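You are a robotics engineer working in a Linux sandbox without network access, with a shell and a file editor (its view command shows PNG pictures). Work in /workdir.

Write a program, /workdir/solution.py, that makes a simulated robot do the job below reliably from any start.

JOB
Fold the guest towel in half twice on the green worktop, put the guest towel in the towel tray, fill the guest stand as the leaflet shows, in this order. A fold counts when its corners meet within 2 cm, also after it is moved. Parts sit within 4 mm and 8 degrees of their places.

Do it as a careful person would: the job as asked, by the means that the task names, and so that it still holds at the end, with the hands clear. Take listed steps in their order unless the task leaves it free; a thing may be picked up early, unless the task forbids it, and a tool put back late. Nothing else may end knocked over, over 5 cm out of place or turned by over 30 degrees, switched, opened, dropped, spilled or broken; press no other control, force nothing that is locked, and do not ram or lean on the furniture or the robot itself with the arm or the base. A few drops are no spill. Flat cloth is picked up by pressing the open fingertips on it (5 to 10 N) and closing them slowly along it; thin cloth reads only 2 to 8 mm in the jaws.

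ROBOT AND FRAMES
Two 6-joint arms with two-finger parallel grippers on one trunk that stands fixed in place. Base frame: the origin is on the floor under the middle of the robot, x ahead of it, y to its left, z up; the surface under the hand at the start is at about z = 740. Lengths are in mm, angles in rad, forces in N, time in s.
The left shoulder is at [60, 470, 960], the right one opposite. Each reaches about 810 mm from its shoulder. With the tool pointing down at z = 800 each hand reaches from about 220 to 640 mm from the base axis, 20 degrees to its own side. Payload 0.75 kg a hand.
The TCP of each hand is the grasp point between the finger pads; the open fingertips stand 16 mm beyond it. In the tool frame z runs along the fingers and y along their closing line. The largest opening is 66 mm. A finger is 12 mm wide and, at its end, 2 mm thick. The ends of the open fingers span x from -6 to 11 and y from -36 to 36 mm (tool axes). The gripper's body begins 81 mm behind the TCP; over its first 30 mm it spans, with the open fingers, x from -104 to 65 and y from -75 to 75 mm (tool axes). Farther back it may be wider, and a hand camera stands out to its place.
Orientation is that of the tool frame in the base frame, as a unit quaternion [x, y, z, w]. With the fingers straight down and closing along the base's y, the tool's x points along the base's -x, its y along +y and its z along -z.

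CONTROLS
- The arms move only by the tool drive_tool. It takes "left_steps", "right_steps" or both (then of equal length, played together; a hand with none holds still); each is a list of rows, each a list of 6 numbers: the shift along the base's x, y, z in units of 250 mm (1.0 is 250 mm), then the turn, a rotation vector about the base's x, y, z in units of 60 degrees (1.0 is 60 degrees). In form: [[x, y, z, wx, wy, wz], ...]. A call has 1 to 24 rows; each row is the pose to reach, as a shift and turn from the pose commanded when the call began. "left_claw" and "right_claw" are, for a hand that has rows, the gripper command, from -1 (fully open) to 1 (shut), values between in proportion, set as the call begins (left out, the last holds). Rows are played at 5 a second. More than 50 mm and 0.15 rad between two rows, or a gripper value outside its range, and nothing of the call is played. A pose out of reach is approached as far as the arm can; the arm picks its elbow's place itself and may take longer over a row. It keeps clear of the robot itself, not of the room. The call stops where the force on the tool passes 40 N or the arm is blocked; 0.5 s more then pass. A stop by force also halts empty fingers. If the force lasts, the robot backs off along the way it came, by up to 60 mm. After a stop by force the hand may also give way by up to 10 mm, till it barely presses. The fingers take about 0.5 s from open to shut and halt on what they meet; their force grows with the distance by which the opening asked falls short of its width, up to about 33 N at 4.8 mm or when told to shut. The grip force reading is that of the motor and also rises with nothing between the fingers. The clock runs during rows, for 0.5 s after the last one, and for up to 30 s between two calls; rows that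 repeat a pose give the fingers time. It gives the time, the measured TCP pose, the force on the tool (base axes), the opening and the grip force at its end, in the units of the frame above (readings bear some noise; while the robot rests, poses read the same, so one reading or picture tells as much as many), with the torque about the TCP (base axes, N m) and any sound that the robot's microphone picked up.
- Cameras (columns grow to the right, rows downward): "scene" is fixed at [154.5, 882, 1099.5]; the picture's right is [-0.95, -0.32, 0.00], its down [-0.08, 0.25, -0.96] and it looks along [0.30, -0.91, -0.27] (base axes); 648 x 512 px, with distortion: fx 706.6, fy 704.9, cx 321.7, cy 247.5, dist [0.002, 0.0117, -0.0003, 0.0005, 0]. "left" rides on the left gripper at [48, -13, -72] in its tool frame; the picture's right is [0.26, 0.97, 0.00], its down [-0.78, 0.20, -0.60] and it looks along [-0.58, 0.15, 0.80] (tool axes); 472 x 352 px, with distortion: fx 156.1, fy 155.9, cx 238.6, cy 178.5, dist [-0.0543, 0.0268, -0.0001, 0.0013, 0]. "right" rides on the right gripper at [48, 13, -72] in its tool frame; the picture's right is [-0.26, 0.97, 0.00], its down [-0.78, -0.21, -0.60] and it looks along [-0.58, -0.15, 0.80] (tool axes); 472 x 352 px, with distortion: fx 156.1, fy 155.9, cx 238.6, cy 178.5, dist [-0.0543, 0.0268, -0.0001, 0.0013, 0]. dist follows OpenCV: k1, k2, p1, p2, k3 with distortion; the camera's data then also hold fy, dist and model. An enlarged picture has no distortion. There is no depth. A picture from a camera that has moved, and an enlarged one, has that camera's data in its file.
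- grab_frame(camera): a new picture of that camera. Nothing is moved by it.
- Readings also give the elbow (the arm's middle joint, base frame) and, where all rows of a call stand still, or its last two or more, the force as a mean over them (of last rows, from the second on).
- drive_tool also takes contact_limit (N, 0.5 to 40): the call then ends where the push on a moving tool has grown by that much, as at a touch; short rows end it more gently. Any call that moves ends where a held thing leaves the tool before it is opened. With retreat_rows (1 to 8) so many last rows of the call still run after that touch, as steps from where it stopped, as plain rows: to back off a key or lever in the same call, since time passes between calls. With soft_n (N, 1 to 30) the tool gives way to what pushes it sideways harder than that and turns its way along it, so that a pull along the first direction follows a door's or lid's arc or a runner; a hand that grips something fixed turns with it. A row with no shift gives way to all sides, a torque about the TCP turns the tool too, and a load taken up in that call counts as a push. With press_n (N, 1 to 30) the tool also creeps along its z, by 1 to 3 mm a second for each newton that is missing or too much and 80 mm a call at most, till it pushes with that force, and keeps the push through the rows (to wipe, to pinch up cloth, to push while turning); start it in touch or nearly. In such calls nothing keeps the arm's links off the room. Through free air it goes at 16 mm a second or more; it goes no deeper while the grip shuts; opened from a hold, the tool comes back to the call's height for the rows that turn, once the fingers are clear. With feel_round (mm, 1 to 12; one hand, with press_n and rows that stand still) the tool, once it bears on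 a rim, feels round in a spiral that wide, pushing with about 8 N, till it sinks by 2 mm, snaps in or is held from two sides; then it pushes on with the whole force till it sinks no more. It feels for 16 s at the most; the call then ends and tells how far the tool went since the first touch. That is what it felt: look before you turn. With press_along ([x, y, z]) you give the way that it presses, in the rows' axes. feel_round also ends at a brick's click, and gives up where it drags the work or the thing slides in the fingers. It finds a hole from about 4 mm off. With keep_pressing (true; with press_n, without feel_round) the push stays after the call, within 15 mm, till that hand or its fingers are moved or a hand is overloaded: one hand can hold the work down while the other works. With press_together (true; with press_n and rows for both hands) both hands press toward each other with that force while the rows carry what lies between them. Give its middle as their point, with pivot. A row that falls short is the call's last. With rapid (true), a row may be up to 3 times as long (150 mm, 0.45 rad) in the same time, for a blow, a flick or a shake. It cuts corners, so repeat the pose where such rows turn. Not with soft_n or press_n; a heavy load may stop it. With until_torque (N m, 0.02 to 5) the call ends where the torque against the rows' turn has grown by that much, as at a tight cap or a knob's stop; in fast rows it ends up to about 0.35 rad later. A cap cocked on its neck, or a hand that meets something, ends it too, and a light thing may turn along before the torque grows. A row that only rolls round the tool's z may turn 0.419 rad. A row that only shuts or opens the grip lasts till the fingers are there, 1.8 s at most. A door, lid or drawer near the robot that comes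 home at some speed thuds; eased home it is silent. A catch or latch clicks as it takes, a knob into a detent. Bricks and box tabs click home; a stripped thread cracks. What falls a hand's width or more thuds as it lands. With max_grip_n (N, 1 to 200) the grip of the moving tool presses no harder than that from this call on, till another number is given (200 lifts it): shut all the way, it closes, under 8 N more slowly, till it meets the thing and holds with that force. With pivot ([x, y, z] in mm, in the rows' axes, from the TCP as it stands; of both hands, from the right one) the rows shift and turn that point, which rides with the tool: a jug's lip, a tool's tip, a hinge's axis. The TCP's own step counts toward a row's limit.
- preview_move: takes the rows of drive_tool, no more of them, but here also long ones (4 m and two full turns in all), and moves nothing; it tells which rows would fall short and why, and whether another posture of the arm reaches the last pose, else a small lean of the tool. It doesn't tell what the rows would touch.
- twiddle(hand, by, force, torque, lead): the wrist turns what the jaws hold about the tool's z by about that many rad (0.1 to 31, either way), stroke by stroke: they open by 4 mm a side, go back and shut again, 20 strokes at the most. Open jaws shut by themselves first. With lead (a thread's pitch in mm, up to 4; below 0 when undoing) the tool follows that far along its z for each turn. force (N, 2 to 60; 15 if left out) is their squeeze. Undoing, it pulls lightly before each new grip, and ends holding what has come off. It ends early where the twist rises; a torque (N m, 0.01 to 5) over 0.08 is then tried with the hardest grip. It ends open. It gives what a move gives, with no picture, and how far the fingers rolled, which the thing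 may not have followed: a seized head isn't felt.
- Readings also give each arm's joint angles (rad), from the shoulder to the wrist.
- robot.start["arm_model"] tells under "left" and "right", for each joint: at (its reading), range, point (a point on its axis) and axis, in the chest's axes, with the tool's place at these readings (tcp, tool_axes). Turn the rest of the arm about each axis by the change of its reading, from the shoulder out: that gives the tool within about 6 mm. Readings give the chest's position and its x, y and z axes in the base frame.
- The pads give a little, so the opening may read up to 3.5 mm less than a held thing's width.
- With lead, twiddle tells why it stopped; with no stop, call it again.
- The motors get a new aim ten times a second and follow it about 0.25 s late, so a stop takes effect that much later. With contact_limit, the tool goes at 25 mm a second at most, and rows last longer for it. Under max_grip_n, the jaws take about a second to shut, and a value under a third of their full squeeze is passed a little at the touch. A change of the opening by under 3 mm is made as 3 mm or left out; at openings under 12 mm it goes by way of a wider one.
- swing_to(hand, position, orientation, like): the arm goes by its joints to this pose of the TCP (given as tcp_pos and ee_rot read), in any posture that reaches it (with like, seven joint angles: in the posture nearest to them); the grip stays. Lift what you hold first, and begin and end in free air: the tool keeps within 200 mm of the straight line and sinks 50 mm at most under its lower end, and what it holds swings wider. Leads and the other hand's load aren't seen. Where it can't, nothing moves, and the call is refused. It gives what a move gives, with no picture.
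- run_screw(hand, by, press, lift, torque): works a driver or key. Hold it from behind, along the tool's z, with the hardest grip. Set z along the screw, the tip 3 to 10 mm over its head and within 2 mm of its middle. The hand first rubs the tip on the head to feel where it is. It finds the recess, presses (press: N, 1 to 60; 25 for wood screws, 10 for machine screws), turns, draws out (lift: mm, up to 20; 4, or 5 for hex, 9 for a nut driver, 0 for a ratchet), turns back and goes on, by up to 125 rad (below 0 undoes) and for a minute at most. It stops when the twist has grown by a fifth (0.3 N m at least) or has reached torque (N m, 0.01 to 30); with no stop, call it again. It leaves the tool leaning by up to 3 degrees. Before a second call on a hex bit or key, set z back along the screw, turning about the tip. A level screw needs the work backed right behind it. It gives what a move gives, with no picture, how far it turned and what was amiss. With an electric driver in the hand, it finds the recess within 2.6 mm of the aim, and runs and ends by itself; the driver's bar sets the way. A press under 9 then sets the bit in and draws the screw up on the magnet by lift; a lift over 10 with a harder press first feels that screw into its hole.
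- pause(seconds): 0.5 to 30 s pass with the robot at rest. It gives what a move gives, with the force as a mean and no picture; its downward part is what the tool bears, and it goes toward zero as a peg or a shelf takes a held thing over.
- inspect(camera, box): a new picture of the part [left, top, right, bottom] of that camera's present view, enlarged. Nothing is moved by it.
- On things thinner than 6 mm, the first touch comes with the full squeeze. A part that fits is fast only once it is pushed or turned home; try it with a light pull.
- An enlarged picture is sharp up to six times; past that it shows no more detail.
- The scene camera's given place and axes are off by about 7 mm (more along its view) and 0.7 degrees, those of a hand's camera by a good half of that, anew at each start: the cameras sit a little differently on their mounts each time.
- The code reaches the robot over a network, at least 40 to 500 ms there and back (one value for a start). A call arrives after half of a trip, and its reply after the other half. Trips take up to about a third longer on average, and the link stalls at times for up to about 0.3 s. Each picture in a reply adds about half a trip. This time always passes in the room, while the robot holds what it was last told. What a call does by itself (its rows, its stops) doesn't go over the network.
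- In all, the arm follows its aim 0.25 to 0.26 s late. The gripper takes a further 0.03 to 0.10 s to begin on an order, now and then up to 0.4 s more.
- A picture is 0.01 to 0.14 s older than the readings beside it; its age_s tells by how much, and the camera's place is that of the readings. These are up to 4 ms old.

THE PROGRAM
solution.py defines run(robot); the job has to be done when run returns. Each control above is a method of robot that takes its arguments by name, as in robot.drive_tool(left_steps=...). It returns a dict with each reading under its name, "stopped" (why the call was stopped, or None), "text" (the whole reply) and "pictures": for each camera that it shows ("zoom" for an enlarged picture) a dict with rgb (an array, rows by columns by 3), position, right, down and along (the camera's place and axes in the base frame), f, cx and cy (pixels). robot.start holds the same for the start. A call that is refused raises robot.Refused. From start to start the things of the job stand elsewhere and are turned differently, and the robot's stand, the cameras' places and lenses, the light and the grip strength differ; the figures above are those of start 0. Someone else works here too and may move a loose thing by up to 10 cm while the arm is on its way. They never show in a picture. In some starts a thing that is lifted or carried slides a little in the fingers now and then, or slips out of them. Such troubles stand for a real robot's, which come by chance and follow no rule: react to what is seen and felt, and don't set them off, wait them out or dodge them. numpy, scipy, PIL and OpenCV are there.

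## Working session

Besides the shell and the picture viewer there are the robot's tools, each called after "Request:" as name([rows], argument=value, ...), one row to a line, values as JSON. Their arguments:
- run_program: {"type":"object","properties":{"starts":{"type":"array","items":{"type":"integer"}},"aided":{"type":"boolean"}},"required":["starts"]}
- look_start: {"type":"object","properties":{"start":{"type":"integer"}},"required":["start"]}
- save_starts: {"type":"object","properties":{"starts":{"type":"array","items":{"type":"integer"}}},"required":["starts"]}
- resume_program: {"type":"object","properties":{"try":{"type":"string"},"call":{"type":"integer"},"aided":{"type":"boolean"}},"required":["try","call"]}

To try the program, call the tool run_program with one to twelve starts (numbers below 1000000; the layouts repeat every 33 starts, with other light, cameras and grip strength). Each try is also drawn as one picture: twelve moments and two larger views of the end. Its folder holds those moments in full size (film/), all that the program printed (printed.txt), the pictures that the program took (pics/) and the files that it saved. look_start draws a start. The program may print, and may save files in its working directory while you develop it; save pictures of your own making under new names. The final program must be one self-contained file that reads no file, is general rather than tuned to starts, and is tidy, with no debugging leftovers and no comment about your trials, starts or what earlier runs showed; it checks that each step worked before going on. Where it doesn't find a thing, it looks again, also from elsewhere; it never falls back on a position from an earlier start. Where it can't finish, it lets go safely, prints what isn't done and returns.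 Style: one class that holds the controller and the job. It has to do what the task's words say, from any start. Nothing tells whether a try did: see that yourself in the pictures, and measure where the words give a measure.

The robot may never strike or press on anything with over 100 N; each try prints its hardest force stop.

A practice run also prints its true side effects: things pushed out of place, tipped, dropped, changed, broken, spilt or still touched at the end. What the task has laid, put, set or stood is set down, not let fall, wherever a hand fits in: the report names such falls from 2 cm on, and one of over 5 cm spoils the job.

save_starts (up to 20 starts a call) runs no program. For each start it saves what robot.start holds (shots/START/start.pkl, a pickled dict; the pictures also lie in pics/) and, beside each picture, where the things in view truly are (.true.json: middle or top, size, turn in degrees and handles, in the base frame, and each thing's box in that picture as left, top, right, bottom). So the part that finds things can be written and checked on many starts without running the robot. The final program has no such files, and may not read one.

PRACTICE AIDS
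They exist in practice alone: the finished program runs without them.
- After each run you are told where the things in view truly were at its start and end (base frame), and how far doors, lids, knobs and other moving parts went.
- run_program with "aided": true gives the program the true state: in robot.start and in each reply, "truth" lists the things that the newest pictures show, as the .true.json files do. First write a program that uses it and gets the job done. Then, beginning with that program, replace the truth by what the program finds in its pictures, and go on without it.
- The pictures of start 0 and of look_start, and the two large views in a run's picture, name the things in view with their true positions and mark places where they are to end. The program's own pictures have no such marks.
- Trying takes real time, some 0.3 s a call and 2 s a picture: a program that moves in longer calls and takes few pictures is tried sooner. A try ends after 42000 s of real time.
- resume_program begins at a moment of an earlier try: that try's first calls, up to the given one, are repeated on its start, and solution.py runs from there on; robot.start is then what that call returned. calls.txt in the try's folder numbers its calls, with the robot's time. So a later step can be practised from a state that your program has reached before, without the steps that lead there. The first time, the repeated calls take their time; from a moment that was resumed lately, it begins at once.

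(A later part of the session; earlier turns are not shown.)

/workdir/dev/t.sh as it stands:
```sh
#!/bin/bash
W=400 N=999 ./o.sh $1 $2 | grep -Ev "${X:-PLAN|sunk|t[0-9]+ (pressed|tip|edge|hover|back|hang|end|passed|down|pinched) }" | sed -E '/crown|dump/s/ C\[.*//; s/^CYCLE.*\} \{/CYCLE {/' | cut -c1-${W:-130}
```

```bash
cd /workdir/dev; ./tt.sh 37; python3 fs.py 37
```

```text
037_start0S@77 
  370 446 cr@173 [321, 212] dump@193 S@225 sh@230 [201,300] e16 sh@267 [150,199] e15 st@291 [208,146] e21 
037_start1
  420 cr@188 [205] S@199 dump@209 sh@247 [203,300] e18 sh@284 [147,198] e12 st@308 [206,142] e15 
037_start10
  401 cr@195 [377] 434 cr@232 [206, 361] dump@252 sh@290 [202,302] e18 sh@327 [153,199] e18 st@352 [211,149] e24 
037_start12
  428 458 cr@176 [221, 344] dump@196 dump@204 dump@212 dump@220 dump@228 !228 the towel's hem doesn't lie flat 
  330x 320 448 cr@315 [] cr@318 [] cr@321 [] !321 no second corner is to be had 
  350 430 cr@398 [347, 193] dump@418 !418 the towel's hem doesn't lie flat 
  278 STOP@464slipl  
  190 473 cr@545 [376, 231] dump@566 sh@604 [199,303] e13 sh@642 [149,197] e14 st@668 [208,148] e49 
037_start18
 Trying again: the red miniature has turned in the fingers
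  439 cr@200 [229, 366, 491, 238] dump@220 dump@228 dump@236 dump@244 dump@252 !256 the fingers don't get hold of the hem 
  345 456 cr@327 [330, 194, 245, 462] dump@347 sh@383 [200,305] e15 !383 the towel's corners don't meet 
  298 432 cr@453 [221] dump@475 !475 the towel's hem doesn't lie flat 
  337 448 cr@551 [252] cr@554 [] dump@574 sh@610 [202,305] e16 sh@647 [149,197] e24 st@671 [203,146] e17 
037_start2
  392 420x 432x 407 cr@180 [342] 455x 448x 436 cr@245 [370, 196] dump@265 sh@302 [203,300] e16 sh@341 [150,201] e17 st@364 [205,149] e32 
037_start3
  420x 409 429 cr@185 [337] 441 cr@220 [207, 353] dump@240 sh@276 [200,302] e17 sh@314 [154,199] e25 st@336 [205,148] e27 
037_start4
  388 !151 the hanging towel isn't to be seen 
  426 458 cr@225 [198, 348] dump@245 sh@291 [168,325] e36 !291 the towel's corners don't meet 
  300 464x 426 cr@377 [333, 215] dump@398 sh@435 [200,304] e18 sh@472 [151,199] e17 st@496 [214,145] e23 
037_start5
 Trying again: the cotton pot has been moved
 Trying again: the cotton pot has been moved
 LEFT STANDING ['soap']
  426 cr@139 [] cr@142 [] cr@145 [] !145 no second corner is to be had 
 LEFT STANDING ['soap']
  370 445x 442 cr@236 [352, 220] dump@258 !258 the towel's hem doesn't lie flat 
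 LEFT STANDING ['soap']
  289 S@312 416 cr@335 [349] 446 cr@370 [223] dump@390 sh@426 [202,315] e17 sh@465 [152,199] e21 st@488 [205,148] e33 
037_start6
  391 !144 the towel's lowest point isn't to be m 
  405 S@196 421 cr@218 [198, 356] S@233 dump@238 !238 the towel's hem doesn't lie flat 
  358 471x 420 cr@329 [342] 372 404x 386x 358x 387x 359x !438 the fingers miss the hanging towel 
  358 423 cr@509 [219, 330] dump@529 S@556 sh@567 [201,317] e23 sh@606 [150,201] e16 st@630 [213,146] e28 
037_start7
 LEFT STANDING ['soap']
  400 cr@156 [] cr@159 [] cr@162 [354] 438 cr@197 [354, 186] dump@217 sh@252 [203,306] e19 !284 the lower corners don't lie flat 
 LEFT STANDING ['soap']
  227 284 397 cr@380 [316] 436 cr@415 [345] 357 439x 440x 432x 438x 430x !523 the fingers miss the hanging towel 
 LEFT STANDING ['soap']
  315 413 cr@597 [194, 353] dump@617 sh@653 [199,299] e21 !684 the lower corners don't lie flat 
 LEFT STANDING ['soap']
  222 322x 302x 271 272 303x 283x S@846 S@847 S@848 278x 275x 272x !908 the fingers miss the hanging towel STOP@921 row 10 (left hand): the arm was blocked; the commanded pose 
 Traceback (most recent call last):
   File "solution.py",line 1818,in do_towel
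     return self.stow(self.fold_twice(self.open_out()))
                                      ~~~~~~~~~~~~~^^
   File "solution.py",line 1652,in open_out
     self.lay_diagonal(*self.take_diagonal())
                        ~~~~~~~~~~~~~~~~~~^^
   File "solution.py",line 1593,in take_diagonal
     drop = self.take_lowest_point(hand)
   File "solution.py",line 1573,in take_lowest_point
     raise Trouble("the fingers miss the hanging towel")
 RuntimeError: the fingers miss the hanging towel
 
 During handling of the above exception,another exception occurred:
 
 Traceback (most recent call last):
   File "/workdir/dev/h.py",line 52,in harness
     try: fn(x)
          ~~^^^
   File "solution.py",line 1874,in exp
     j=begin(x); notes(j); j.do_towel(); j.rest(*HANDS)
                           ~~~~~~~~~~^^
   File "solution.py",line 1823,in do_towel
     self.survey()
     ~~~~~~~~~~~^^
   File "solution.py",line 895,in survey
     views += self.look_from(*stations)
              ~~~~~~~~~~~~~~^^^^^^^^^^^
   File "solution.py",line 877,in look_from
     self.travel({hand: (np.array(pos,float),tool_axes(*angles)) for hand,(pos,*angles) in zip(HANDS,(left,right))},
     ~~~~~~~~~~~^^^^^^^^^^^^^^^^^^^^^^^^^^^^^^^^^^^^^^^^^^^^^^^^^^^^^^^^^^^^^^^^^^^^^^^^^^^^^^^^^^^^^^^^^^^^^^^^^^^^^^^^^^
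   File "solution.py",line 425,in travel
     self.follow({hand: way + way[-1:] * (count - len(way)) for hand,way in routes.items()},
     ~~~~~~~~~~~^^^^^^^^^^^^^^^^^^^^^^^^^^^^^^^^^^^^^^^^^^^^^^^^^^^^^^^^^^^^^^^^^^^^^^^^^^^^^
   File "solution.py",line 387,in follow
     raise Trouble(reply["stopped"] or "a pose is out of reach")
 RuntimeError: stopped in row 10 (left hand): the arm was blocked; the commanded pose is now the measured one
037_start8S@78 S@79 S@80 
 Trying again: a pose is out of reach
 Trying again: a pose is out of reach
 Trying again: a pose is out of reach
 Trying again: a pose is out of reach
 Trying again: a pose is out of reach
 Trying again: a pose is out of reach
 Trying again: a pose is out of reach
 Trying again: a pose is out of reach
 Trying again: a pose is out of reach
 Trying again: a pose is out of reach
 Trying again: a pose is out of reach
 Trying again: a pose is out of reach
 Traceback (most recent call last):
   File "/workdir/dev/h.py",line 52,in harness
     try: fn(x)
          ~~^^^
   File "solution.py",line 1874,in exp
     j=begin(x); notes(j); j.do_towel(); j.rest(*HANDS)
                           ~~~~~~~~~~^^
   File "solution.py",line 1815,in do_towel
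     self.clear_bench()
     ~~~~~~~~~~~~~~~~^^
   File "solution.py",line 1393,in clear_bench
     self.bring(thing,lambda: self.out_of_the_way(self.place_of(thing)[0],thing,0),
     ~~~~~~~~~~^^^^^^^^^^^^^^^^^^^^^^^^^^^^^^^^^^^^^^^^^^^^^^^^^^^^^^^^^^^^^^^^^^^^^^^
   File "solution.py",line 1337,in bring
     raise Trouble(f"the {thing.name} doesn't get to its place")
 RuntimeError: the pot lid doesn't get to its place
37_0:230 [201,300] L[0,-16,7] R[7,-13,6] | sh:267 [150,199] [[6,2],[9,8],[-6,5]] z30 | st:291 [208,146] [[10,3],[18,11],[4,6]] z24
37_1:247 [203,300] L[-5,-17,4] R[6,-12,7] | sh:284 [147,198] [[4,-3],[6,4],[-4,6]] z25 | st:308 [206,142] [[6,2],[11,11],[5,11]] z21
37_10:290 [202,302] L[-4,-18,10] R[10,-13,6] | sh:327 [153,199] [[14,0],[18,-2],[9,2]] z24 | st:352 [211,149] [[20,7],[24,6],[17,5]] z22
37_12:604 [199,303] L[0,-13,1] R[6,-11,5] | sh:642 [149,197] [[1,-11],[2,-7],[-12,-4]] z21 | st:668 [208,148] [[6,4],[-43,-6],[-11,2]] z16
37_18:383 [200,305] L[1,-15,8] R[5,-9,4]
37_18:610 [202,305] L[-4,-16,5] R[3,-13,4] | sh:647 [149,197] [[4,-8],[-5,-8],[-20,-5]] z22 | st:671 [203,146] [[16,2],[12,3],[-2,3]] z21
37_2:302 [203,300] L[-1,-16,6] R[4,-11,6] | sh:341 [150,201] [[16,6],[15,-1],[11,-1]] z25 | st:364 [205,149] [[29,15],[30,7],[28,4]] z17
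37_3:276 [200,302] L[-1,-17,5] R[10,-11,8] | sh:314 [154,199] [[14,0],[0,4],[-11,7]] z21 | st:336 [205,148] [[14,2],[0,4],[-14,2]] z21
37_4:291 [168,325] L[21,-12,17] R[36,-7,4]
37_4:435 [200,304] L[-1,-18,8] R[7,-12,5] | sh:472 [151,199] [[15,7],[10,2],[5,4]] z26 | st:496 [214,145] [[18,13],[17,17],[11,10]] z22
37_5:426 [202,315] L[-3,-17,5] R[2,-12,6] | sh:465 [152,199] [[15,1],[20,8],[10,9]] z29 | st:488 [205,148] [[25,1],[32,9],[26,8]] z20
37_6:567 [201,317] L[2,-19,11] R[19,-14,7] | sh:606 [150,201] [[16,5],[13,9],[3,10]] z27 | st:630 [213,146] [[15,6],[23,17],[14,14]] z21
37_7:252 [203,306] L[-3,-19,6] R[11,-11,9]
37_7:653 [199,299] L[10,-19,7] R[9,-14,4]
fold1 [[0.8, -16.6, 7.1], [9.4, -11.6, 5.8]] [[6.7, 2.1, 3.6], [8.4, 1.9, 1.5]]
fold2 [[10.6, -0.1, 3.7], [8.7, 1.7, 12.4], [-1.4, 3.2, 25.0]] [[5.6, 5.7, 1.8], [7.7, 5.6, 1.9], [10.0, 4.9, 3.0]]
```

```bash
cd /workdir; ls; wc -l src/*.py; cat dev/build.sh; cat src/00_head.py
```

```text
dev
pics
runs
shots
solution.py
src
start0
view
   217 src/00_head.py
   254 src/10_motion.py
   387 src/20_vision.py
    92 src/30_survey.py
   138 src/40_cloth_vision.py
   262 src/50_parts.py
   456 src/60_towel.py
    18 src/70_job.py
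  1824 total
#!/bin/bash
# build.sh experiment.py [replay upto]
cd /workdir; cat src/[0-8]*.py > dev/job.py
( cat src/[0-8]*.py; echo; echo; cat dev/tl.py dev/$1; echo "
def run(robot):
    import sys; sys.path.insert(0,'/workdir/dev'); import h
    h.harness(robot,exp,${2:+'$2'}${2:+,}$3)" ) > solution.py
python3 -c "import ast;ast.parse(open('/workdir/solution.py').read())"
"""Folds the guest towel twice, lays it in the tray and fills the guest stand."""
import re
from types import SimpleNamespace as Bag

import cv2
import numpy as np
from scipy import ndimage
from scipy.spatial.transform import Rotation

Trouble = RuntimeError         # a step that didn't work and may be tried again

HANDS = ("left", "right")
SIDES = {"left": 1, "right": -1}
OTHER = {"left": "right", "right": "left"}
UP = np.array([0.0, 0.0, 1.0])
TABLE = 740.0                  # height of the worktop
CLOTH = TABLE + 4.0            # height of the towel lying flat

# The towel, and how it is handled
LONG, SHORT = 400.0, 280.0
HALVED, QUARTERED = (201.0, 303.0), (149.0, 201.0)  # its outline from above, folded once and twice
TRAY_INSIDE = (101.0, 131.0)   # half the tray's inner size
TOWEL_TRIES = 5
INSET = 22.0                   # from a corner to where the fingers take a hem
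HANGERS = {hand: np.array([385.0, 80.0 * side, 1385.0]) for hand, side in SIDES.items()}  # where it is let hang

# The arm
JOINTS = [0, 1, 3, 4, 5, 6]    # the readings that belong to real joints
HAND_LENGTH = 200.0            # wrist to TCP
ARM_LENGTH = 606.0             # shoulder to wrist, stretched
ARM_REACH = 582.0              # the part of that which is used
TIP = 16.0                     # fingertips beyond the TCP
OPEN = 66.0
JOINT_PLAY = np.array([2.0, 19.0, 6.0, 2.2, 1.5, 1.5]) / 1000
TILTS = np.arange(0, 0.8, 0.11)  # leans with which a part may be held
ASIDE = (0, 1.2, 1.6, 1.6, 2.2, 2.2, 2.2)  # how far from the aim a part is tried, one time after the other
PART_GRIP, FULL_GRIP = 22, 200
BEAM_FRONT, BEAM_TOP = 178.0, 872.0  # the robot's low crossbeam, with a margin

# How far the readings may be from the truth. For an arm: joint offsets, sag of shoulder, elbow and wrist,
# shift and turn of the hand, shift of the base. For the scene camera: shift and turn.
ARM_DOUBT = np.r_[.012, .02, .03, .03, .05, .04, .015, .015, .03, 2.5, 1.5, 1.5, .007, .007, .007, 2, 2, 2]
SCENE_DOUBT = np.r_[6, 6, 6, .009, .009, .009]
CAMERA_SLOTS = {"left": np.arange(18), "right": np.arange(18, 36), "scene": np.arange(36, 42)}

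# Colours, as stretches of (log red/green, log blue/green) measured from the worktop's green
COLOURS = {
    "green": ((-.04, -.04), (.01, .01)), "pale": ((.14, .17), (.18, -.01)), "lime": ((-.02, -.24), (-.1, -.5)),
    "teal": ((-.35, .14), (-1.1, .14)), "blue": ((-.05, .45), (-.55, .78)), "purple": ((.32, .45), (.6, .85)),
    "red": ((.75, .04), (1.4, -.08)), "orange": ((.56, -.1), (.85, -.6)), "wood": ((.36, -.28), (.55, -.85)),
    "yellow": ((.28, -.6), (.42, -1.8)),
}
LABEL = {name: i for i, name in enumerate([*COLOURS, "dark", "hidden"])}

# The view from above: its corner, its cells and their size
MAP_CORNER, MAP_SHAPE, CELL = np.array([90.0, -900.0]), (400, 840), 2.0
MAP_POINTS = np.indices(MAP_SHAPE).transpose(1, 2, 0) * CELL + MAP_CORNER

# Where the left and the right hand look from: place, yaw and tilt
SURVEY = [
    (((410, 370, 980), 0.3, 0.45), ((370, -90, 990), 0.7, 0.35)),
    (((340, 90, 980), -0.7, 0.35), ((440, -400, 980), -0.2, 0.5)),
    (((320, 220, 970), -0.1, 0.0), ((320, -170, 970), 0.2, 0.0)),
]
FURTHER_LOOKS = [
    (((300, 520, 950), 0.3, 0.0), ((500, -130, 930), 0.9, 0.45)),
    (((500, 150, 930), -0.6, 0.4), ((300, -500, 960), -0.3, 0.0)),
    (((480, 430, 930), -0.5, 0.3), ((290, -30, 930), 0.4, 0.1)),
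]


def unit(v):
    v = np.asarray(v, float)
    return v / (np.linalg.norm(v, axis=-1, keepdims=True) + 1e-12)


def length(v):
    return np.linalg.norm(v, axis=-1)


def turn(rotvec):
    return cv2.Rodrigues(np.asarray(rotvec, float))[0]


def rotvec(matrix):
    return Rotation.from_matrix(matrix).as_rotvec()


def heading(angle):
    return np.array([np.cos(angle), np.sin(angle), 0.0])


def bearing(v):
    return np.arctan2(v[1], v[0])


def wrap(angle, period=2 * np.pi):
    return (angle + period / 2) % period - period / 2


def at(xy, z):
    return np.array([xy[0], xy[1], z], float)


def tool_axes(yaw, tilt=0.0, toward=None):
    """Fingers down, camera facing `yaw`, then leaned by `tilt` toward a heading."""
    toward = yaw if toward is None else toward
    return turn(heading(toward - np.pi / 2) * tilt) @ turn(UP * yaw) @ np.diag([-1.0, 1.0, -1.0])


def ring(z, radius, half=(0, 0), middle=(0, 0)):
    """A level circle, or with `half` a rectangle with rounded corners."""
    angles = (np.arange(32) + 0.5) * np.pi / 16
    spokes = np.c_[np.cos(angles), np.sin(angles)]
    return np.c_[middle + spokes * radius + np.sign(spokes) * half, np.full(32, float(z))]


def solid(low, high, radius, half=(0, 0), top_radius=None, rounding=0.0):
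    """Points whose hull is an upright cylinder, cone or box, its lower and upper edges rounded."""
    steps = np.unique(np.array([(0.08, 0.62), (0.62, 0.08)]) * rounding, axis=0)
    return np.vstack([ring(low + rise, radius - inset, half) for rise, inset in steps]
                     + [ring(high - drop, (top_radius or radius) - inset, half) for drop, inset in steps[::-1]])


def project(view, points):
    seen = (points - view.pos) @ view.rot.T
    return seen[..., :2] / np.maximum(seen[..., 2:], 5.0) * view.focal + view.centre


def on_level(view, pixels, z):
    """Where the rays through these pixels meet the height z."""
    flat = (np.asarray(pixels, float) - view.centre) / view.focal
    rays = np.concatenate([flat, np.ones_like(flat[..., :1])], -1) @ view.rot
    return view.pos + rays * (z - view.pos[2]) / np.minimum(rays[..., 2:], -1e-3)


def to_cells(points):
    return (np.asarray(points)[..., :2] - MAP_CORNER) / CELL


def from_cells(cells):
    return np.asarray(cells) * CELL + MAP_CORNER


def sample(image, pixels, smooth=False, outside=0):
    pixels = np.asarray(pixels, np.float32)
    return cv2.remap(image, pixels, None, cv2.INTER_LINEAR if smooth else cv2.INTER_NEAREST,
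                     borderMode=cv2.BORDER_CONSTANT, borderValue=outside)


def paint(shape, outlines):
    """A mask of the convex hulls of these sets of (column, row) points."""
    mask = np.zeros(shape, np.uint8)
    for points in outlines:
        hull = cv2.convexHull(np.round(np.clip(points, -4000, 4000) * 8).astype(np.int32))
        cv2.fillConvexPoly(mask, hull, 1, shift=3)
    return mask > 0


def grow(mask, cells):
    return cv2.distanceTransform((~mask).astype(np.uint8), cv2.DIST_L2, 5) <= cells


def largest(mask):
    patches, _ = ndimage.label(mask)
    return mask & (patches == np.argmax(np.r_[0, np.bincount(patches.ravel())[1:]]))


def box_points(xs, ys, zs):
    return np.stack(np.meshgrid(xs, ys, zs), -1).reshape(-1, 3)


FINGER_POINTS = 84


def hand_shape(opening):
    """Points on the fingers, the rail, the camera and the block opposite it, in the tool frame."""
    across, outside, depth = box_points((-1, 0, 1), (0, 1), np.arange(0, 80, 13.0)).T
    finger = np.c_[across * (6 + 0.36 * depth), opening / 2 + outside * (2.5 + 0.37 * depth), TIP - depth]
    return np.vstack([finger, finger * [1, -1, 1], box_points((-32, 0, 32), np.linspace(-76, 76, 9), -81),
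                      box_points((42, 65), (-28, 0, 28), (-60, -85)), box_points((-65, -90, -115), (-27, 0, 27), -92)])


def miniature(colour, x, *blends):
    return dict(colours=[colour], trim=["pale", "dark"], blends=list(blends), glossy=True,
                pieces=[solid(0, 58, 13, rounding=2.6), solid(55, 75, 10.1, rounding=1.4)],
                seat=("stand", x, 39.3, POCKET_FLOOR), pinch=(45, 14))


# The stand's pockets, in its own frame (x to the right, y to the back), and the things on the worktop. The parts
# are listed in the leaflet's order, each with its seat (on what, and where) and its pinch (how high on the part
# and how far up the fingers).
POCKET_FLOOR, STAND_TOP = 8.0, 22.0
POCKETS = [ring(20.4, 13.8, middle=(x, 39.3)) for x in (-78, -26, 26, 78)] + [
    ring(20.4, 25.1, middle=(-68, -27)), ring(20.4, 22.1, middle=(72, -27)), ring(20.4, 3, (14.4, 24.4), (4.3, -27))]
THINGS = {
    "stand": dict(colours=["wood"], pieces=[solid(0.4, STAND_TOP, 0.5, (103.1, 62.1))], pockets=POCKETS, turns=True,
                  load=["blue", "yellow", "red", "purple", "lime", "pale", "teal", "dark"]),
    "tray": dict(colours=["pale"], pieces=[solid(2.6, 25, 12, (90, 120), 15)], turns=True, load=["orange"]),
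    "blue miniature": miniature("blue", -78, "teal"),
    "yellow miniature": miniature("yellow", -26, "wood"),
    "red miniature": miniature("red", 26, "orange"),
    "purple miniature": miniature("purple", 78),
    "soap": dict(colours=["lime"], pieces=[solid(0, 28, 4.6, (11.4, 21.4), rounding=4.6)], turns=True,
                 seat=("stand", 4.3, -27, POCKET_FLOOR), pinch=(24, 5)),
    "tumbler": dict(colours=["pale", "dark"], pieces=[solid(0, 71.6, 23.1, top_radius=25.3)],
                    seat=("stand", -68, -27, POCKET_FLOOR), pinch=(56, 12)),
    "cotton pot": dict(colours=["pale"], trim=["dark"], pieces=[solid(0.2, 41.7, 20.9, top_radius=21.3)],
                       seat=("stand", 72, -27, POCKET_FLOOR), pinch=(31, 9)),
    "tumbler cover": dict(colours=["teal"], pieces=[solid(0.3, 13.7, 28.1, top_radius=28.3)],
                          seat=("tumbler", 0, 0, 62.0), pinch=(9, 4.5)),
    "pot lid": dict(colours=["dark"], trim=["pale"], pieces=[solid(0, 13.7, 23.8)],
                    seat=("cotton pot", 0, 0, 32.0), pinch=(9, 4.5)),
}
PARTS = [name for name, form in THINGS.items() if "seat" in form]
```

```bash
cd /workdir; cat src/10_motion.py src/70_job.py; cat dev/w3.py dev/tl.py
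```

```text
class Job:
    def __init__(self, robot):
        self.robot = robot
        self.state = robot.start
        self.arms = {hand: self.read_arm(hand) for hand in HANDS}
        self.things = {}
        for i, (name, form) in enumerate(THINGS.items()):
            form = {"trim": [], "blends": [], "load": [], "pockets": [], "turns": False, "glossy": False, **form}
            self.things[name] = Bag(name=name, slots=42 + 3 * i + np.arange(3), base=TABLE, known=False, seated=False, moves=0,
                                    size=np.vstack(form["pieces"]).max(0) + 0.4, **form)
        self.held = {}
        # One estimate for the errors of the readings and the places (x, y, turn) of the things
        doubt = np.r_[ARM_DOUBT, ARM_DOUBT, SCENE_DOUBT, np.ones(3 * len(THINGS))]
        self.estimate, self.spread = np.zeros(len(doubt)), np.diag(doubt ** 2)
        self.green = {}
        self.ground = self.bench = None

    # ------------------------------------------------------------------ kinematics

    def read_arm(self, hand):
        model = self.robot.start["arm_model"][hand]
        chest = np.array(self.robot.start["chest position"])
        points = np.array(model["point"])[JOINTS] + chest
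        return Bag(zero=np.array(model["at"])[JOINTS], points=points, shoulder=points[1],
                   axes=unit(np.array(model["axis"])[JOINTS]), limits=np.array(model["range"])[JOINTS],
                   tcp=np.array(model["tcp"]) + chest, tool=turn(rotvec(np.array(model["tool_axes"]).T)),
                   lag=np.zeros(6), mount=np.zeros(3), looked_from=None)

    def chain(self, hand, q):
        """Pose of the TCP at these joint angles, and its Jacobian."""
        arm = self.arms[hand]
        rot, shift = np.eye(3), np.zeros(3)
        axes, points = np.empty((6, 3)), np.empty((6, 3))
        for i in range(6):
            axes[i], points[i] = rot @ arm.axes[i], rot @ arm.points[i] + shift
            rot = rot @ turn(arm.axes[i] * (q[i] - arm.zero[i]))
            shift = points[i] - rot @ arm.points[i]
        tcp = rot @ arm.tcp + shift
        return tcp, rot @ arm.tool, np.vstack([np.cross(axes, tcp - points).T, axes.T])

    def solve(self, hand, pos, rot, q, chain):
        q = np.array(q, float)
        for _ in range(25):
            p, r, jac = chain(hand, q)
            scale = np.array([1, 1, 1, 200, 200, 200.0])
            miss = np.r_[pos - p, rotvec(rot @ r.T)] * scale
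            if length(miss) < 0.02:
                break
            jac = jac * scale[:, None]
            step = np.linalg.solve(jac.T @ jac + 25 * np.eye(6), jac.T @ miss)
            q += step * min(1.0, 0.3 / np.abs(step).max())
            q[2] = max(q[2], 0.5)
        return q

    def joints(self, hand):
        """The joint readings, sharpened with the finer reading of the TCP."""
        rot = Rotation.from_quat(self.state[hand + "_ee_rot"]).as_matrix()
        q = np.array(self.state[hand + "_joint angles"])[JOINTS]
        p, r, jac = self.chain(hand, q)
        miss = np.array(self.state[hand + "_tcp_pos"]) - p
        return q + jac[:3].T @ np.linalg.solve(jac[:3] @ jac[:3].T + 400 * np.eye(3), miss)

    @staticmethod
    def error_model(rot, jac):
        """The shift and turn of the hand for each of the arm's errors."""
        hinges = jac[:, [1, 2, 4]]
        load = (hinges[2] - 100 * np.cross(hinges[3:].T, rot[:, 2])[:, 2]) / [400, 300, 100]
        return np.hstack([jac, hinges * load, np.kron(np.eye(2), rot), np.eye(6)[:, :3]])

    def true_chain(self, hand, q):
        pos, rot, jac = self.chain(hand, q)
        error = self.error_model(rot, jac) @ self.estimate[CAMERA_SLOTS[hand]]
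        return pos + error[:3], turn(error[3:]) @ rot, jac

    def pose(self, hand):
        return self.true_chain(hand, self.joints(hand))[:2]

    def width(self, hand):
        return self.state[hand + "_gripper_width"]

    def stretch(self, hand, pos, rot):
        return length(pos - HAND_LENGTH * rot[..., 2] - self.arms[hand].shoulder)

    def reaches(self, hand, pos, rot, most=ARM_REACH):
        """Whether the arm gets to these poses, clear of its own shoulder and of the crossbeam."""
        arm = pos - HAND_LENGTH * rot[..., 2] - self.arms[hand].shoulder
        points = pos[..., None, :] + hand_shape(OPEN)[FINGER_POINTS:] @ np.swapaxes(rot, -1, -2)
        return ((length(arm) <= most) & (length(arm[..., :2]) >= 160) & (pos[..., 0] > BEAM_FRONT + 25)
                & ((points[..., 0] > BEAM_FRONT) | (points[..., 2] > BEAM_TOP)).all(-1))

    def wrist_bend(self, hand, pos, rot):
        """How far the tool points below the forearm's line. Near zero the wrist can't steer."""
        arm = pos - HAND_LENGTH * rot[..., 2] - self.arms[hand].shoulder
        slope = np.arcsin(unit(arm)[..., 2]) - np.arccos(np.minimum(length(arm) / ARM_LENGTH, 1))
        return slope - np.arctan2(rot[..., 2, 2], (rot[..., :2, 2] * unit(arm[..., :2])).sum(-1))

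    def outward(self, hand, pos):
        return bearing(pos[:2] - self.arms[hand].shoulder[:2])

    # ------------------------------------------------------------------ motion

    def call(self, control, **arguments):
        reply = getattr(self.robot, control)(**arguments)
        if "clock" in reply:
            self.state = reply
        return reply

    def plan_rows(self, paths, pace):
        """Poses along the waypoints, as many for each hand, at most `pace` mm apart."""
        here = {hand: self.pose(hand) for hand in paths}
        rows = {hand: [] for hand in paths}
        for stage in zip(*paths.values()):
            legs = {}
            for hand, (pos, rot) in zip(paths, stage):
                rot = here[hand][1] if rot is None else rot
                legs[hand] = (*here[hand], pos - here[hand][0], rotvec(rot @ here[hand][1].T))
                here[hand] = (pos, rot)
            count = max(max(length(leg[2]) / pace, length(leg[3]) / 0.11) for leg in legs.values())
            count = max(1, int(np.ceil(count - 0.05)))
            for hand, (pos, rot, shift, spin) in legs.items():
                rows[hand] += [(pos + shift * k / count, turn(spin * k / count) @ rot) for k in range(1, count + 1)]
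        return rows

    def commands(self, hand, poses):
        """Rows for these poses, each joint led by the slack that its friction eats."""
        arm = self.arms[hand]
        q = turned_at = self.joints(hand)
        lag = arm.lag.copy()
        base_pos, base_rot, _ = self.chain(hand, q + lag)
        rows, lags = [], []
        for pos, rot in poses:
            q = self.solve(hand, pos, rot, q, self.true_chain)
            play = JOINT_PLAY.copy()
            play[1] *= 0.3 + 0.7 * length((pos - 140 * rot[:, 2] - arm.shoulder)[:2]) / 480
            moved = np.abs(q - turned_at) > 0.0012
            lag = np.where(moved, np.sign(q - turned_at) * play, lag)
            turned_at = np.where(moved, q, turned_at)
            p, r, _ = self.chain(hand, q + lag)
            rows.append(np.r_[(p - base_pos) / 250, rotvec(r @ base_rot.T) / np.radians(60)])
            lags.append(lag)
        return np.array(rows), lags

    def follow(self, paths, pace=30.0, hold=0, grip=None, **options):
        """Moves one or both hands through true poses."""
        poses = self.plan_rows(paths, pace)
        poses = {hand: rows + rows[-1:] * hold for hand, rows in poses.items()}
        while True:
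            planned = {hand: self.commands(hand, rows[:20]) for hand, rows in poses.items()}
            steps = np.stack([np.vstack([np.zeros(6), rows]) for rows, _ in planned.values()])
            gaps = np.diff(steps, axis=1)
            parts = np.ceil(np.maximum(length(gaps[..., :3]) * 250 / 48, length(gaps[..., 3:]) * np.radians(60) / 0.14)
                            .max(0) + 1e-6).astype(int)
            used = max(1, int((np.cumsum(parts) <= 24).sum()))
            arguments = dict(options)
            for hand, rows in zip(planned, steps):
                rows = [rows[i] + (rows[i + 1] - rows[i]) * (k + 1) / parts[i] for i in range(used) for k in range(parts[i])]
                arguments[hand + "_steps"] = np.round(rows[:24], 5).tolist()
                if grip and hand in grip:
                    arguments[hand + "_claw"] = float(np.clip(1 - 2 * grip[hand] / OPEN, -1, 1))
            reply = self.call("drive_tool", **arguments)
            short = re.search(r"out of reach.*?row (\d+).*?short by ([\d.]+) mm.*", reply["text"])
            if short:
                used = min(used, int((np.cumsum(parts) < int(short[1])).sum()) + 1)
            for hand in planned:
                self.arms[hand].lag = np.zeros(6) if reply["stopped"] or short else planned[hand][1][used - 1]
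            poses = {hand: rows[used:] for hand, rows in poses.items()}
            if reply["stopped"] or short and float(short[2]) > (30 if poses[hand] else 15):
                raise Trouble(reply["stopped"] or "a pose is out of reach")
            if not poses[hand]:
                return

    def move(self, hand, *waypoints, rot=None, grip=None, **options):
        self.follow({hand: [(np.array(p, float), rot) for p in waypoints]},
                    grip=None if grip is None else {hand: grip}, **options)

    def route(self, hand, pos, rot, height):
        """Waypoints up to a height, across and down to a pose, round the shoulder and within the wrist's roll."""
        start, start_rot = self.pose(hand)
        ends = [(at(start, max(start[2], height)), start_rot), (at(pos, max(pos[2], height)), rot)]
        middle = (ends[0][0] + ends[1][0]) / 2
        middle[0] = max(middle[0], min(320, middle[0] + 0.3 * length(start - pos)))
        yaws, tilts = [], []
        for p, r in ends:
            yaws.append(wrap(bearing(r[:, 1] + np.cross(UP, -r[:, 0])) - np.pi / 2 - self.outward(hand, p)))
            tilts.append(np.arccos(-r[2, 2]))
        if abs(yaws[0] - yaws[1]) > 1.2:
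            half_way = tool_axes(self.outward(hand, middle) + np.mean(yaws), np.mean(tilts))
        else:
            half_way = turn(rotvec(rot @ start_rot.T) / 2) @ start_rot
        stages = [(ends[0], height - start[2] > 3), ((middle, half_way), length(start - pos) > 60 or abs(yaws[0] - yaws[1]) > 1.2),
                  (ends[1], height - pos[2] > 3), ((pos, rot), True)]
        return [self.within_reach(hand, *stage) for stage, needed in stages if needed]

    def within_reach(self, hand, pos, rot):
        """The pose, leaned outward about the TCP as far as the arm needs."""
        axis = np.cross(heading(self.outward(hand, pos)), UP)
        for lean in np.arange(0, 1.3, 0.03):
            if self.stretch(hand, pos, turn(axis * lean) @ rot) <= ARM_REACH + 8:
                break
        return pos, turn(axis * lean) @ rot

    def travel(self, goals, height=TABLE + 130, hold=2, **options):
        height = max([height] + [TABLE + 105 + held.thing.pinch[0] for held in self.held.values()])
        routes = {hand: self.route(hand, *goal, height) for hand, goal in goals.items()}
        count = max(map(len, routes.values()))
        self.follow({hand: way + way[-1:] * (count - len(way)) for hand, way in routes.items()},
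                    **{"pace": 45, "hold": hold, **options})

    def rest(self, *hands):
        """Takes the hands out of the way, each to its own side."""
        goals = {hand: (np.array([290, 430 * SIDES[hand], 1000.0]), tool_axes(0, 0.1)) for hand in hands}
        goals = {hand: goal for hand, goal in goals.items() if length(goal[0] - self.pose(hand)[0]) > 25}
        if goals:
            self.travel(goals, grip={hand: OPEN for hand in goals if hand not in self.held})

    def nudged(self, hand, pos, rot, beyond):
        """A pose close to a nearby one that spares the big joints small moves, in which they would stick and jump.

        The wrist makes up for them, so that the point `beyond` mm under the TCP still gets to its place.
        """
        q = self.joints(hand)
        here, here_rot, jac = self.true_chain(hand, q)
        spin, lever, scale = rotvec(rot @ here_rot.T), -beyond * UP, np.array([1, 1, 0.3, 35, 35, 35])
        miss = np.r_[pos - here + np.cross(spin, lever), spin] * scale
        jac = np.vstack([jac[:3] + np.cross(jac[3:].T, lever).T, jac[3:]]) * scale[:, None]
        step = np.linalg.lstsq(jac, miss, 1e-3)[0]
        going_on = step[1] * self.arms[hand].lag[1] > 0
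        free = np.abs(step) >= [0.006, 0.0015 if going_on else 0.005, 0.012, 0, 0, 0]
        step[:] = 0
        step[free] = np.linalg.lstsq(jac[:, free], miss, 1e-3)[0]
        return self.true_chain(hand, q + step)[:2]

    def settle(self, goals, within=1.0, tries=3, beyond=TIP, **options):
        """Corrects until the point `beyond` mm under each TCP rests where these poses would have it."""
        for _ in range(tries):
            off = {}
            for hand, (pos, rot) in goals.items():
                here, here_rot = self.pose(hand)
                spin = rotvec(rot @ here_rot.T)
                if length((pos - here - np.cross(spin, beyond * UP)) * [1, 1, 0.4]) > within or length(spin) > 0.05:
                    off[hand] = [self.nudged(hand, pos, rot, beyond) if length(spin) < 0.1 else (pos, rot)]
            if not off:
                return
            self.follow(off, **{"pace": 5, "hold": 1, **options})

    def stay(self, hands, rows=2, grip=None, **options):
        """A call whose rows stand still: for the fingers, or for pressing."""
        for hand in hands:
            options[hand + "_steps"] = [[0.0] * 6] * rows
            if grip is not None:
                options[hand + "_claw"] = float(np.clip(1 - 2 * grip / OPEN, -1, 1))
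        return self.call("drive_tool", **options)

    # ------------------------------------------------------------------ the job

    def do_towel(self):
        """Folds the towel and lays it in the tray. Whatever goes wrong, it is opened out and folded anew."""
        self.search(self.things["tray"])
        self.bench = self.choose_bench()
        for _ in range(TOWEL_TRIES):
            self.clear_bench()
            print("CYCLE {}", fmt(self.bench))  # DEBUG
            try:
                return self.stow(self.fold_twice(self.open_out()))
            except Trouble as trouble:
                print("TROUBLE", len(self.robot.log), trouble)  # DEBUG
                self.let_towel_down()
                self.note("down")  # DEBUG
                self.survey()
        raise Trouble("the towel doesn't get folded and into the tray")
def exp(x):
    j=begin(x); notes(j); j.do_towel(); j.rest(*HANDS)
def truth(x,name):
    import h as H
    return x.truths.get(H.NAME.get(name,name),{})
def C(j): return j.F(j.robot.corners())
def intool(j,h,r=90):
    return {k:((c-j.pose(h)[0])@j.pose(h)[1]).round(0).tolist() for k,c in enumerate(C(j)) if length(c-j.pose(h)[0])<r}
def snap(j,tag,P=(380,-150,850),r=260,cams=()):
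    x=j.robot; x.szoom(np.array(P),r)
    for c in cams: x.grab_frame(camera=c)
    print(x.tag(),tag,C(j).round(0).astype(int).tolist(),'L',j.pose('left')[0].round(0),j.width('left'),'R',j.pose('right')[0].round(0),j.width('right'))
def begin(x):
    import h as H
    j=Job(x); x.job=j; j.calibrate_fingers(); j.survey(); j.F=H.frame(j); return j
def variant():
    import os
    f='/workdir/dev/var.txt'; v=open(f).read().split()
    if os.getcwd().startswith('/workdir/runs'): open(f,'w').write(' '.join(v[1:]+v[:1]))
    print('variant',v[0]); return eval('dict(%s)'%v[0])
def watch(j):
    x=j.robot; rl=j.release; fh=j.fit_held
    def release(h,p):
        n=j.held[h].thing.name
        try: rl(h,p)
        finally: T=truth(x,n); print('   true',len(x.log),T.get('foot_top_z',[0])[0],T.get('tilt',0))
    def fit(v,h):
        fh(v,h); print('   held',(h.debug[0]*[1,1,1,57,1]).round(1),h.debug[1],'%.2f %.2f'%h.debug[2:4],j.width(v.camera))
    j.release=release; j.fit_held=fit
def fmt(v):
    if isinstance(v,Bag): return '{'+' '.join(k[:3]+'='+fmt(w) for k,w in vars(v).items())+'}'
    if isinstance(v,(list,tuple)) or isinstance(v,np.ndarray) and v.ndim: return '['+','.join(map(fmt,v))+']'
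    if isinstance(v,(float,np.floating)): return '%.0f'%v if abs(v)>=10 else '%.1f'%v if abs(v)>=1.5 else '%.2g'%round(v,2)
    return str(v)
def notes(j,V={}):
    x=j.robot; j.V=V
    def note(tag,*a,pic=True):
        if pic:
            x.szoom(j.bench.middle+UP*max(30,(max(j.pose(h)[0][2] for h in HANDS)-740)*0.6),270)
            if tag in('pinched','missed','took','end'): [x.grab_frame(camera=h) for h in HANDS if j.width(h)<30]
        B=lambda p:((np.array(p)-j.bench.middle)@turn(UP*j.bench.way)).round().astype(int)
        if tag in('hover','back'): a=[[None if c is None else B(c)[:2] for c in a[0]]]
        if tag=='tip': c=C(j); a=[a[0]-c[c[:,2].argmin()],max(j.pose(h)[0][2] for h in HANDS)-a[0][2]]
        s=' '.join(map(fmt,a))
        if 'truth' in x.start and tag not in('pressed','tip'):
            s+=' '+(' '.join(h[0]+fmt(j.width(h))+str(intool(j,h,75)).replace('.0','').replace(' ','') for h in HANDS if j.width(h)<30) if tag in('pinched','missed','took') else 'C'+fmt(B(C(j))))
        print(len(x.log),'t%d'%j.state['clock'],tag,s)
    j.note=note
```

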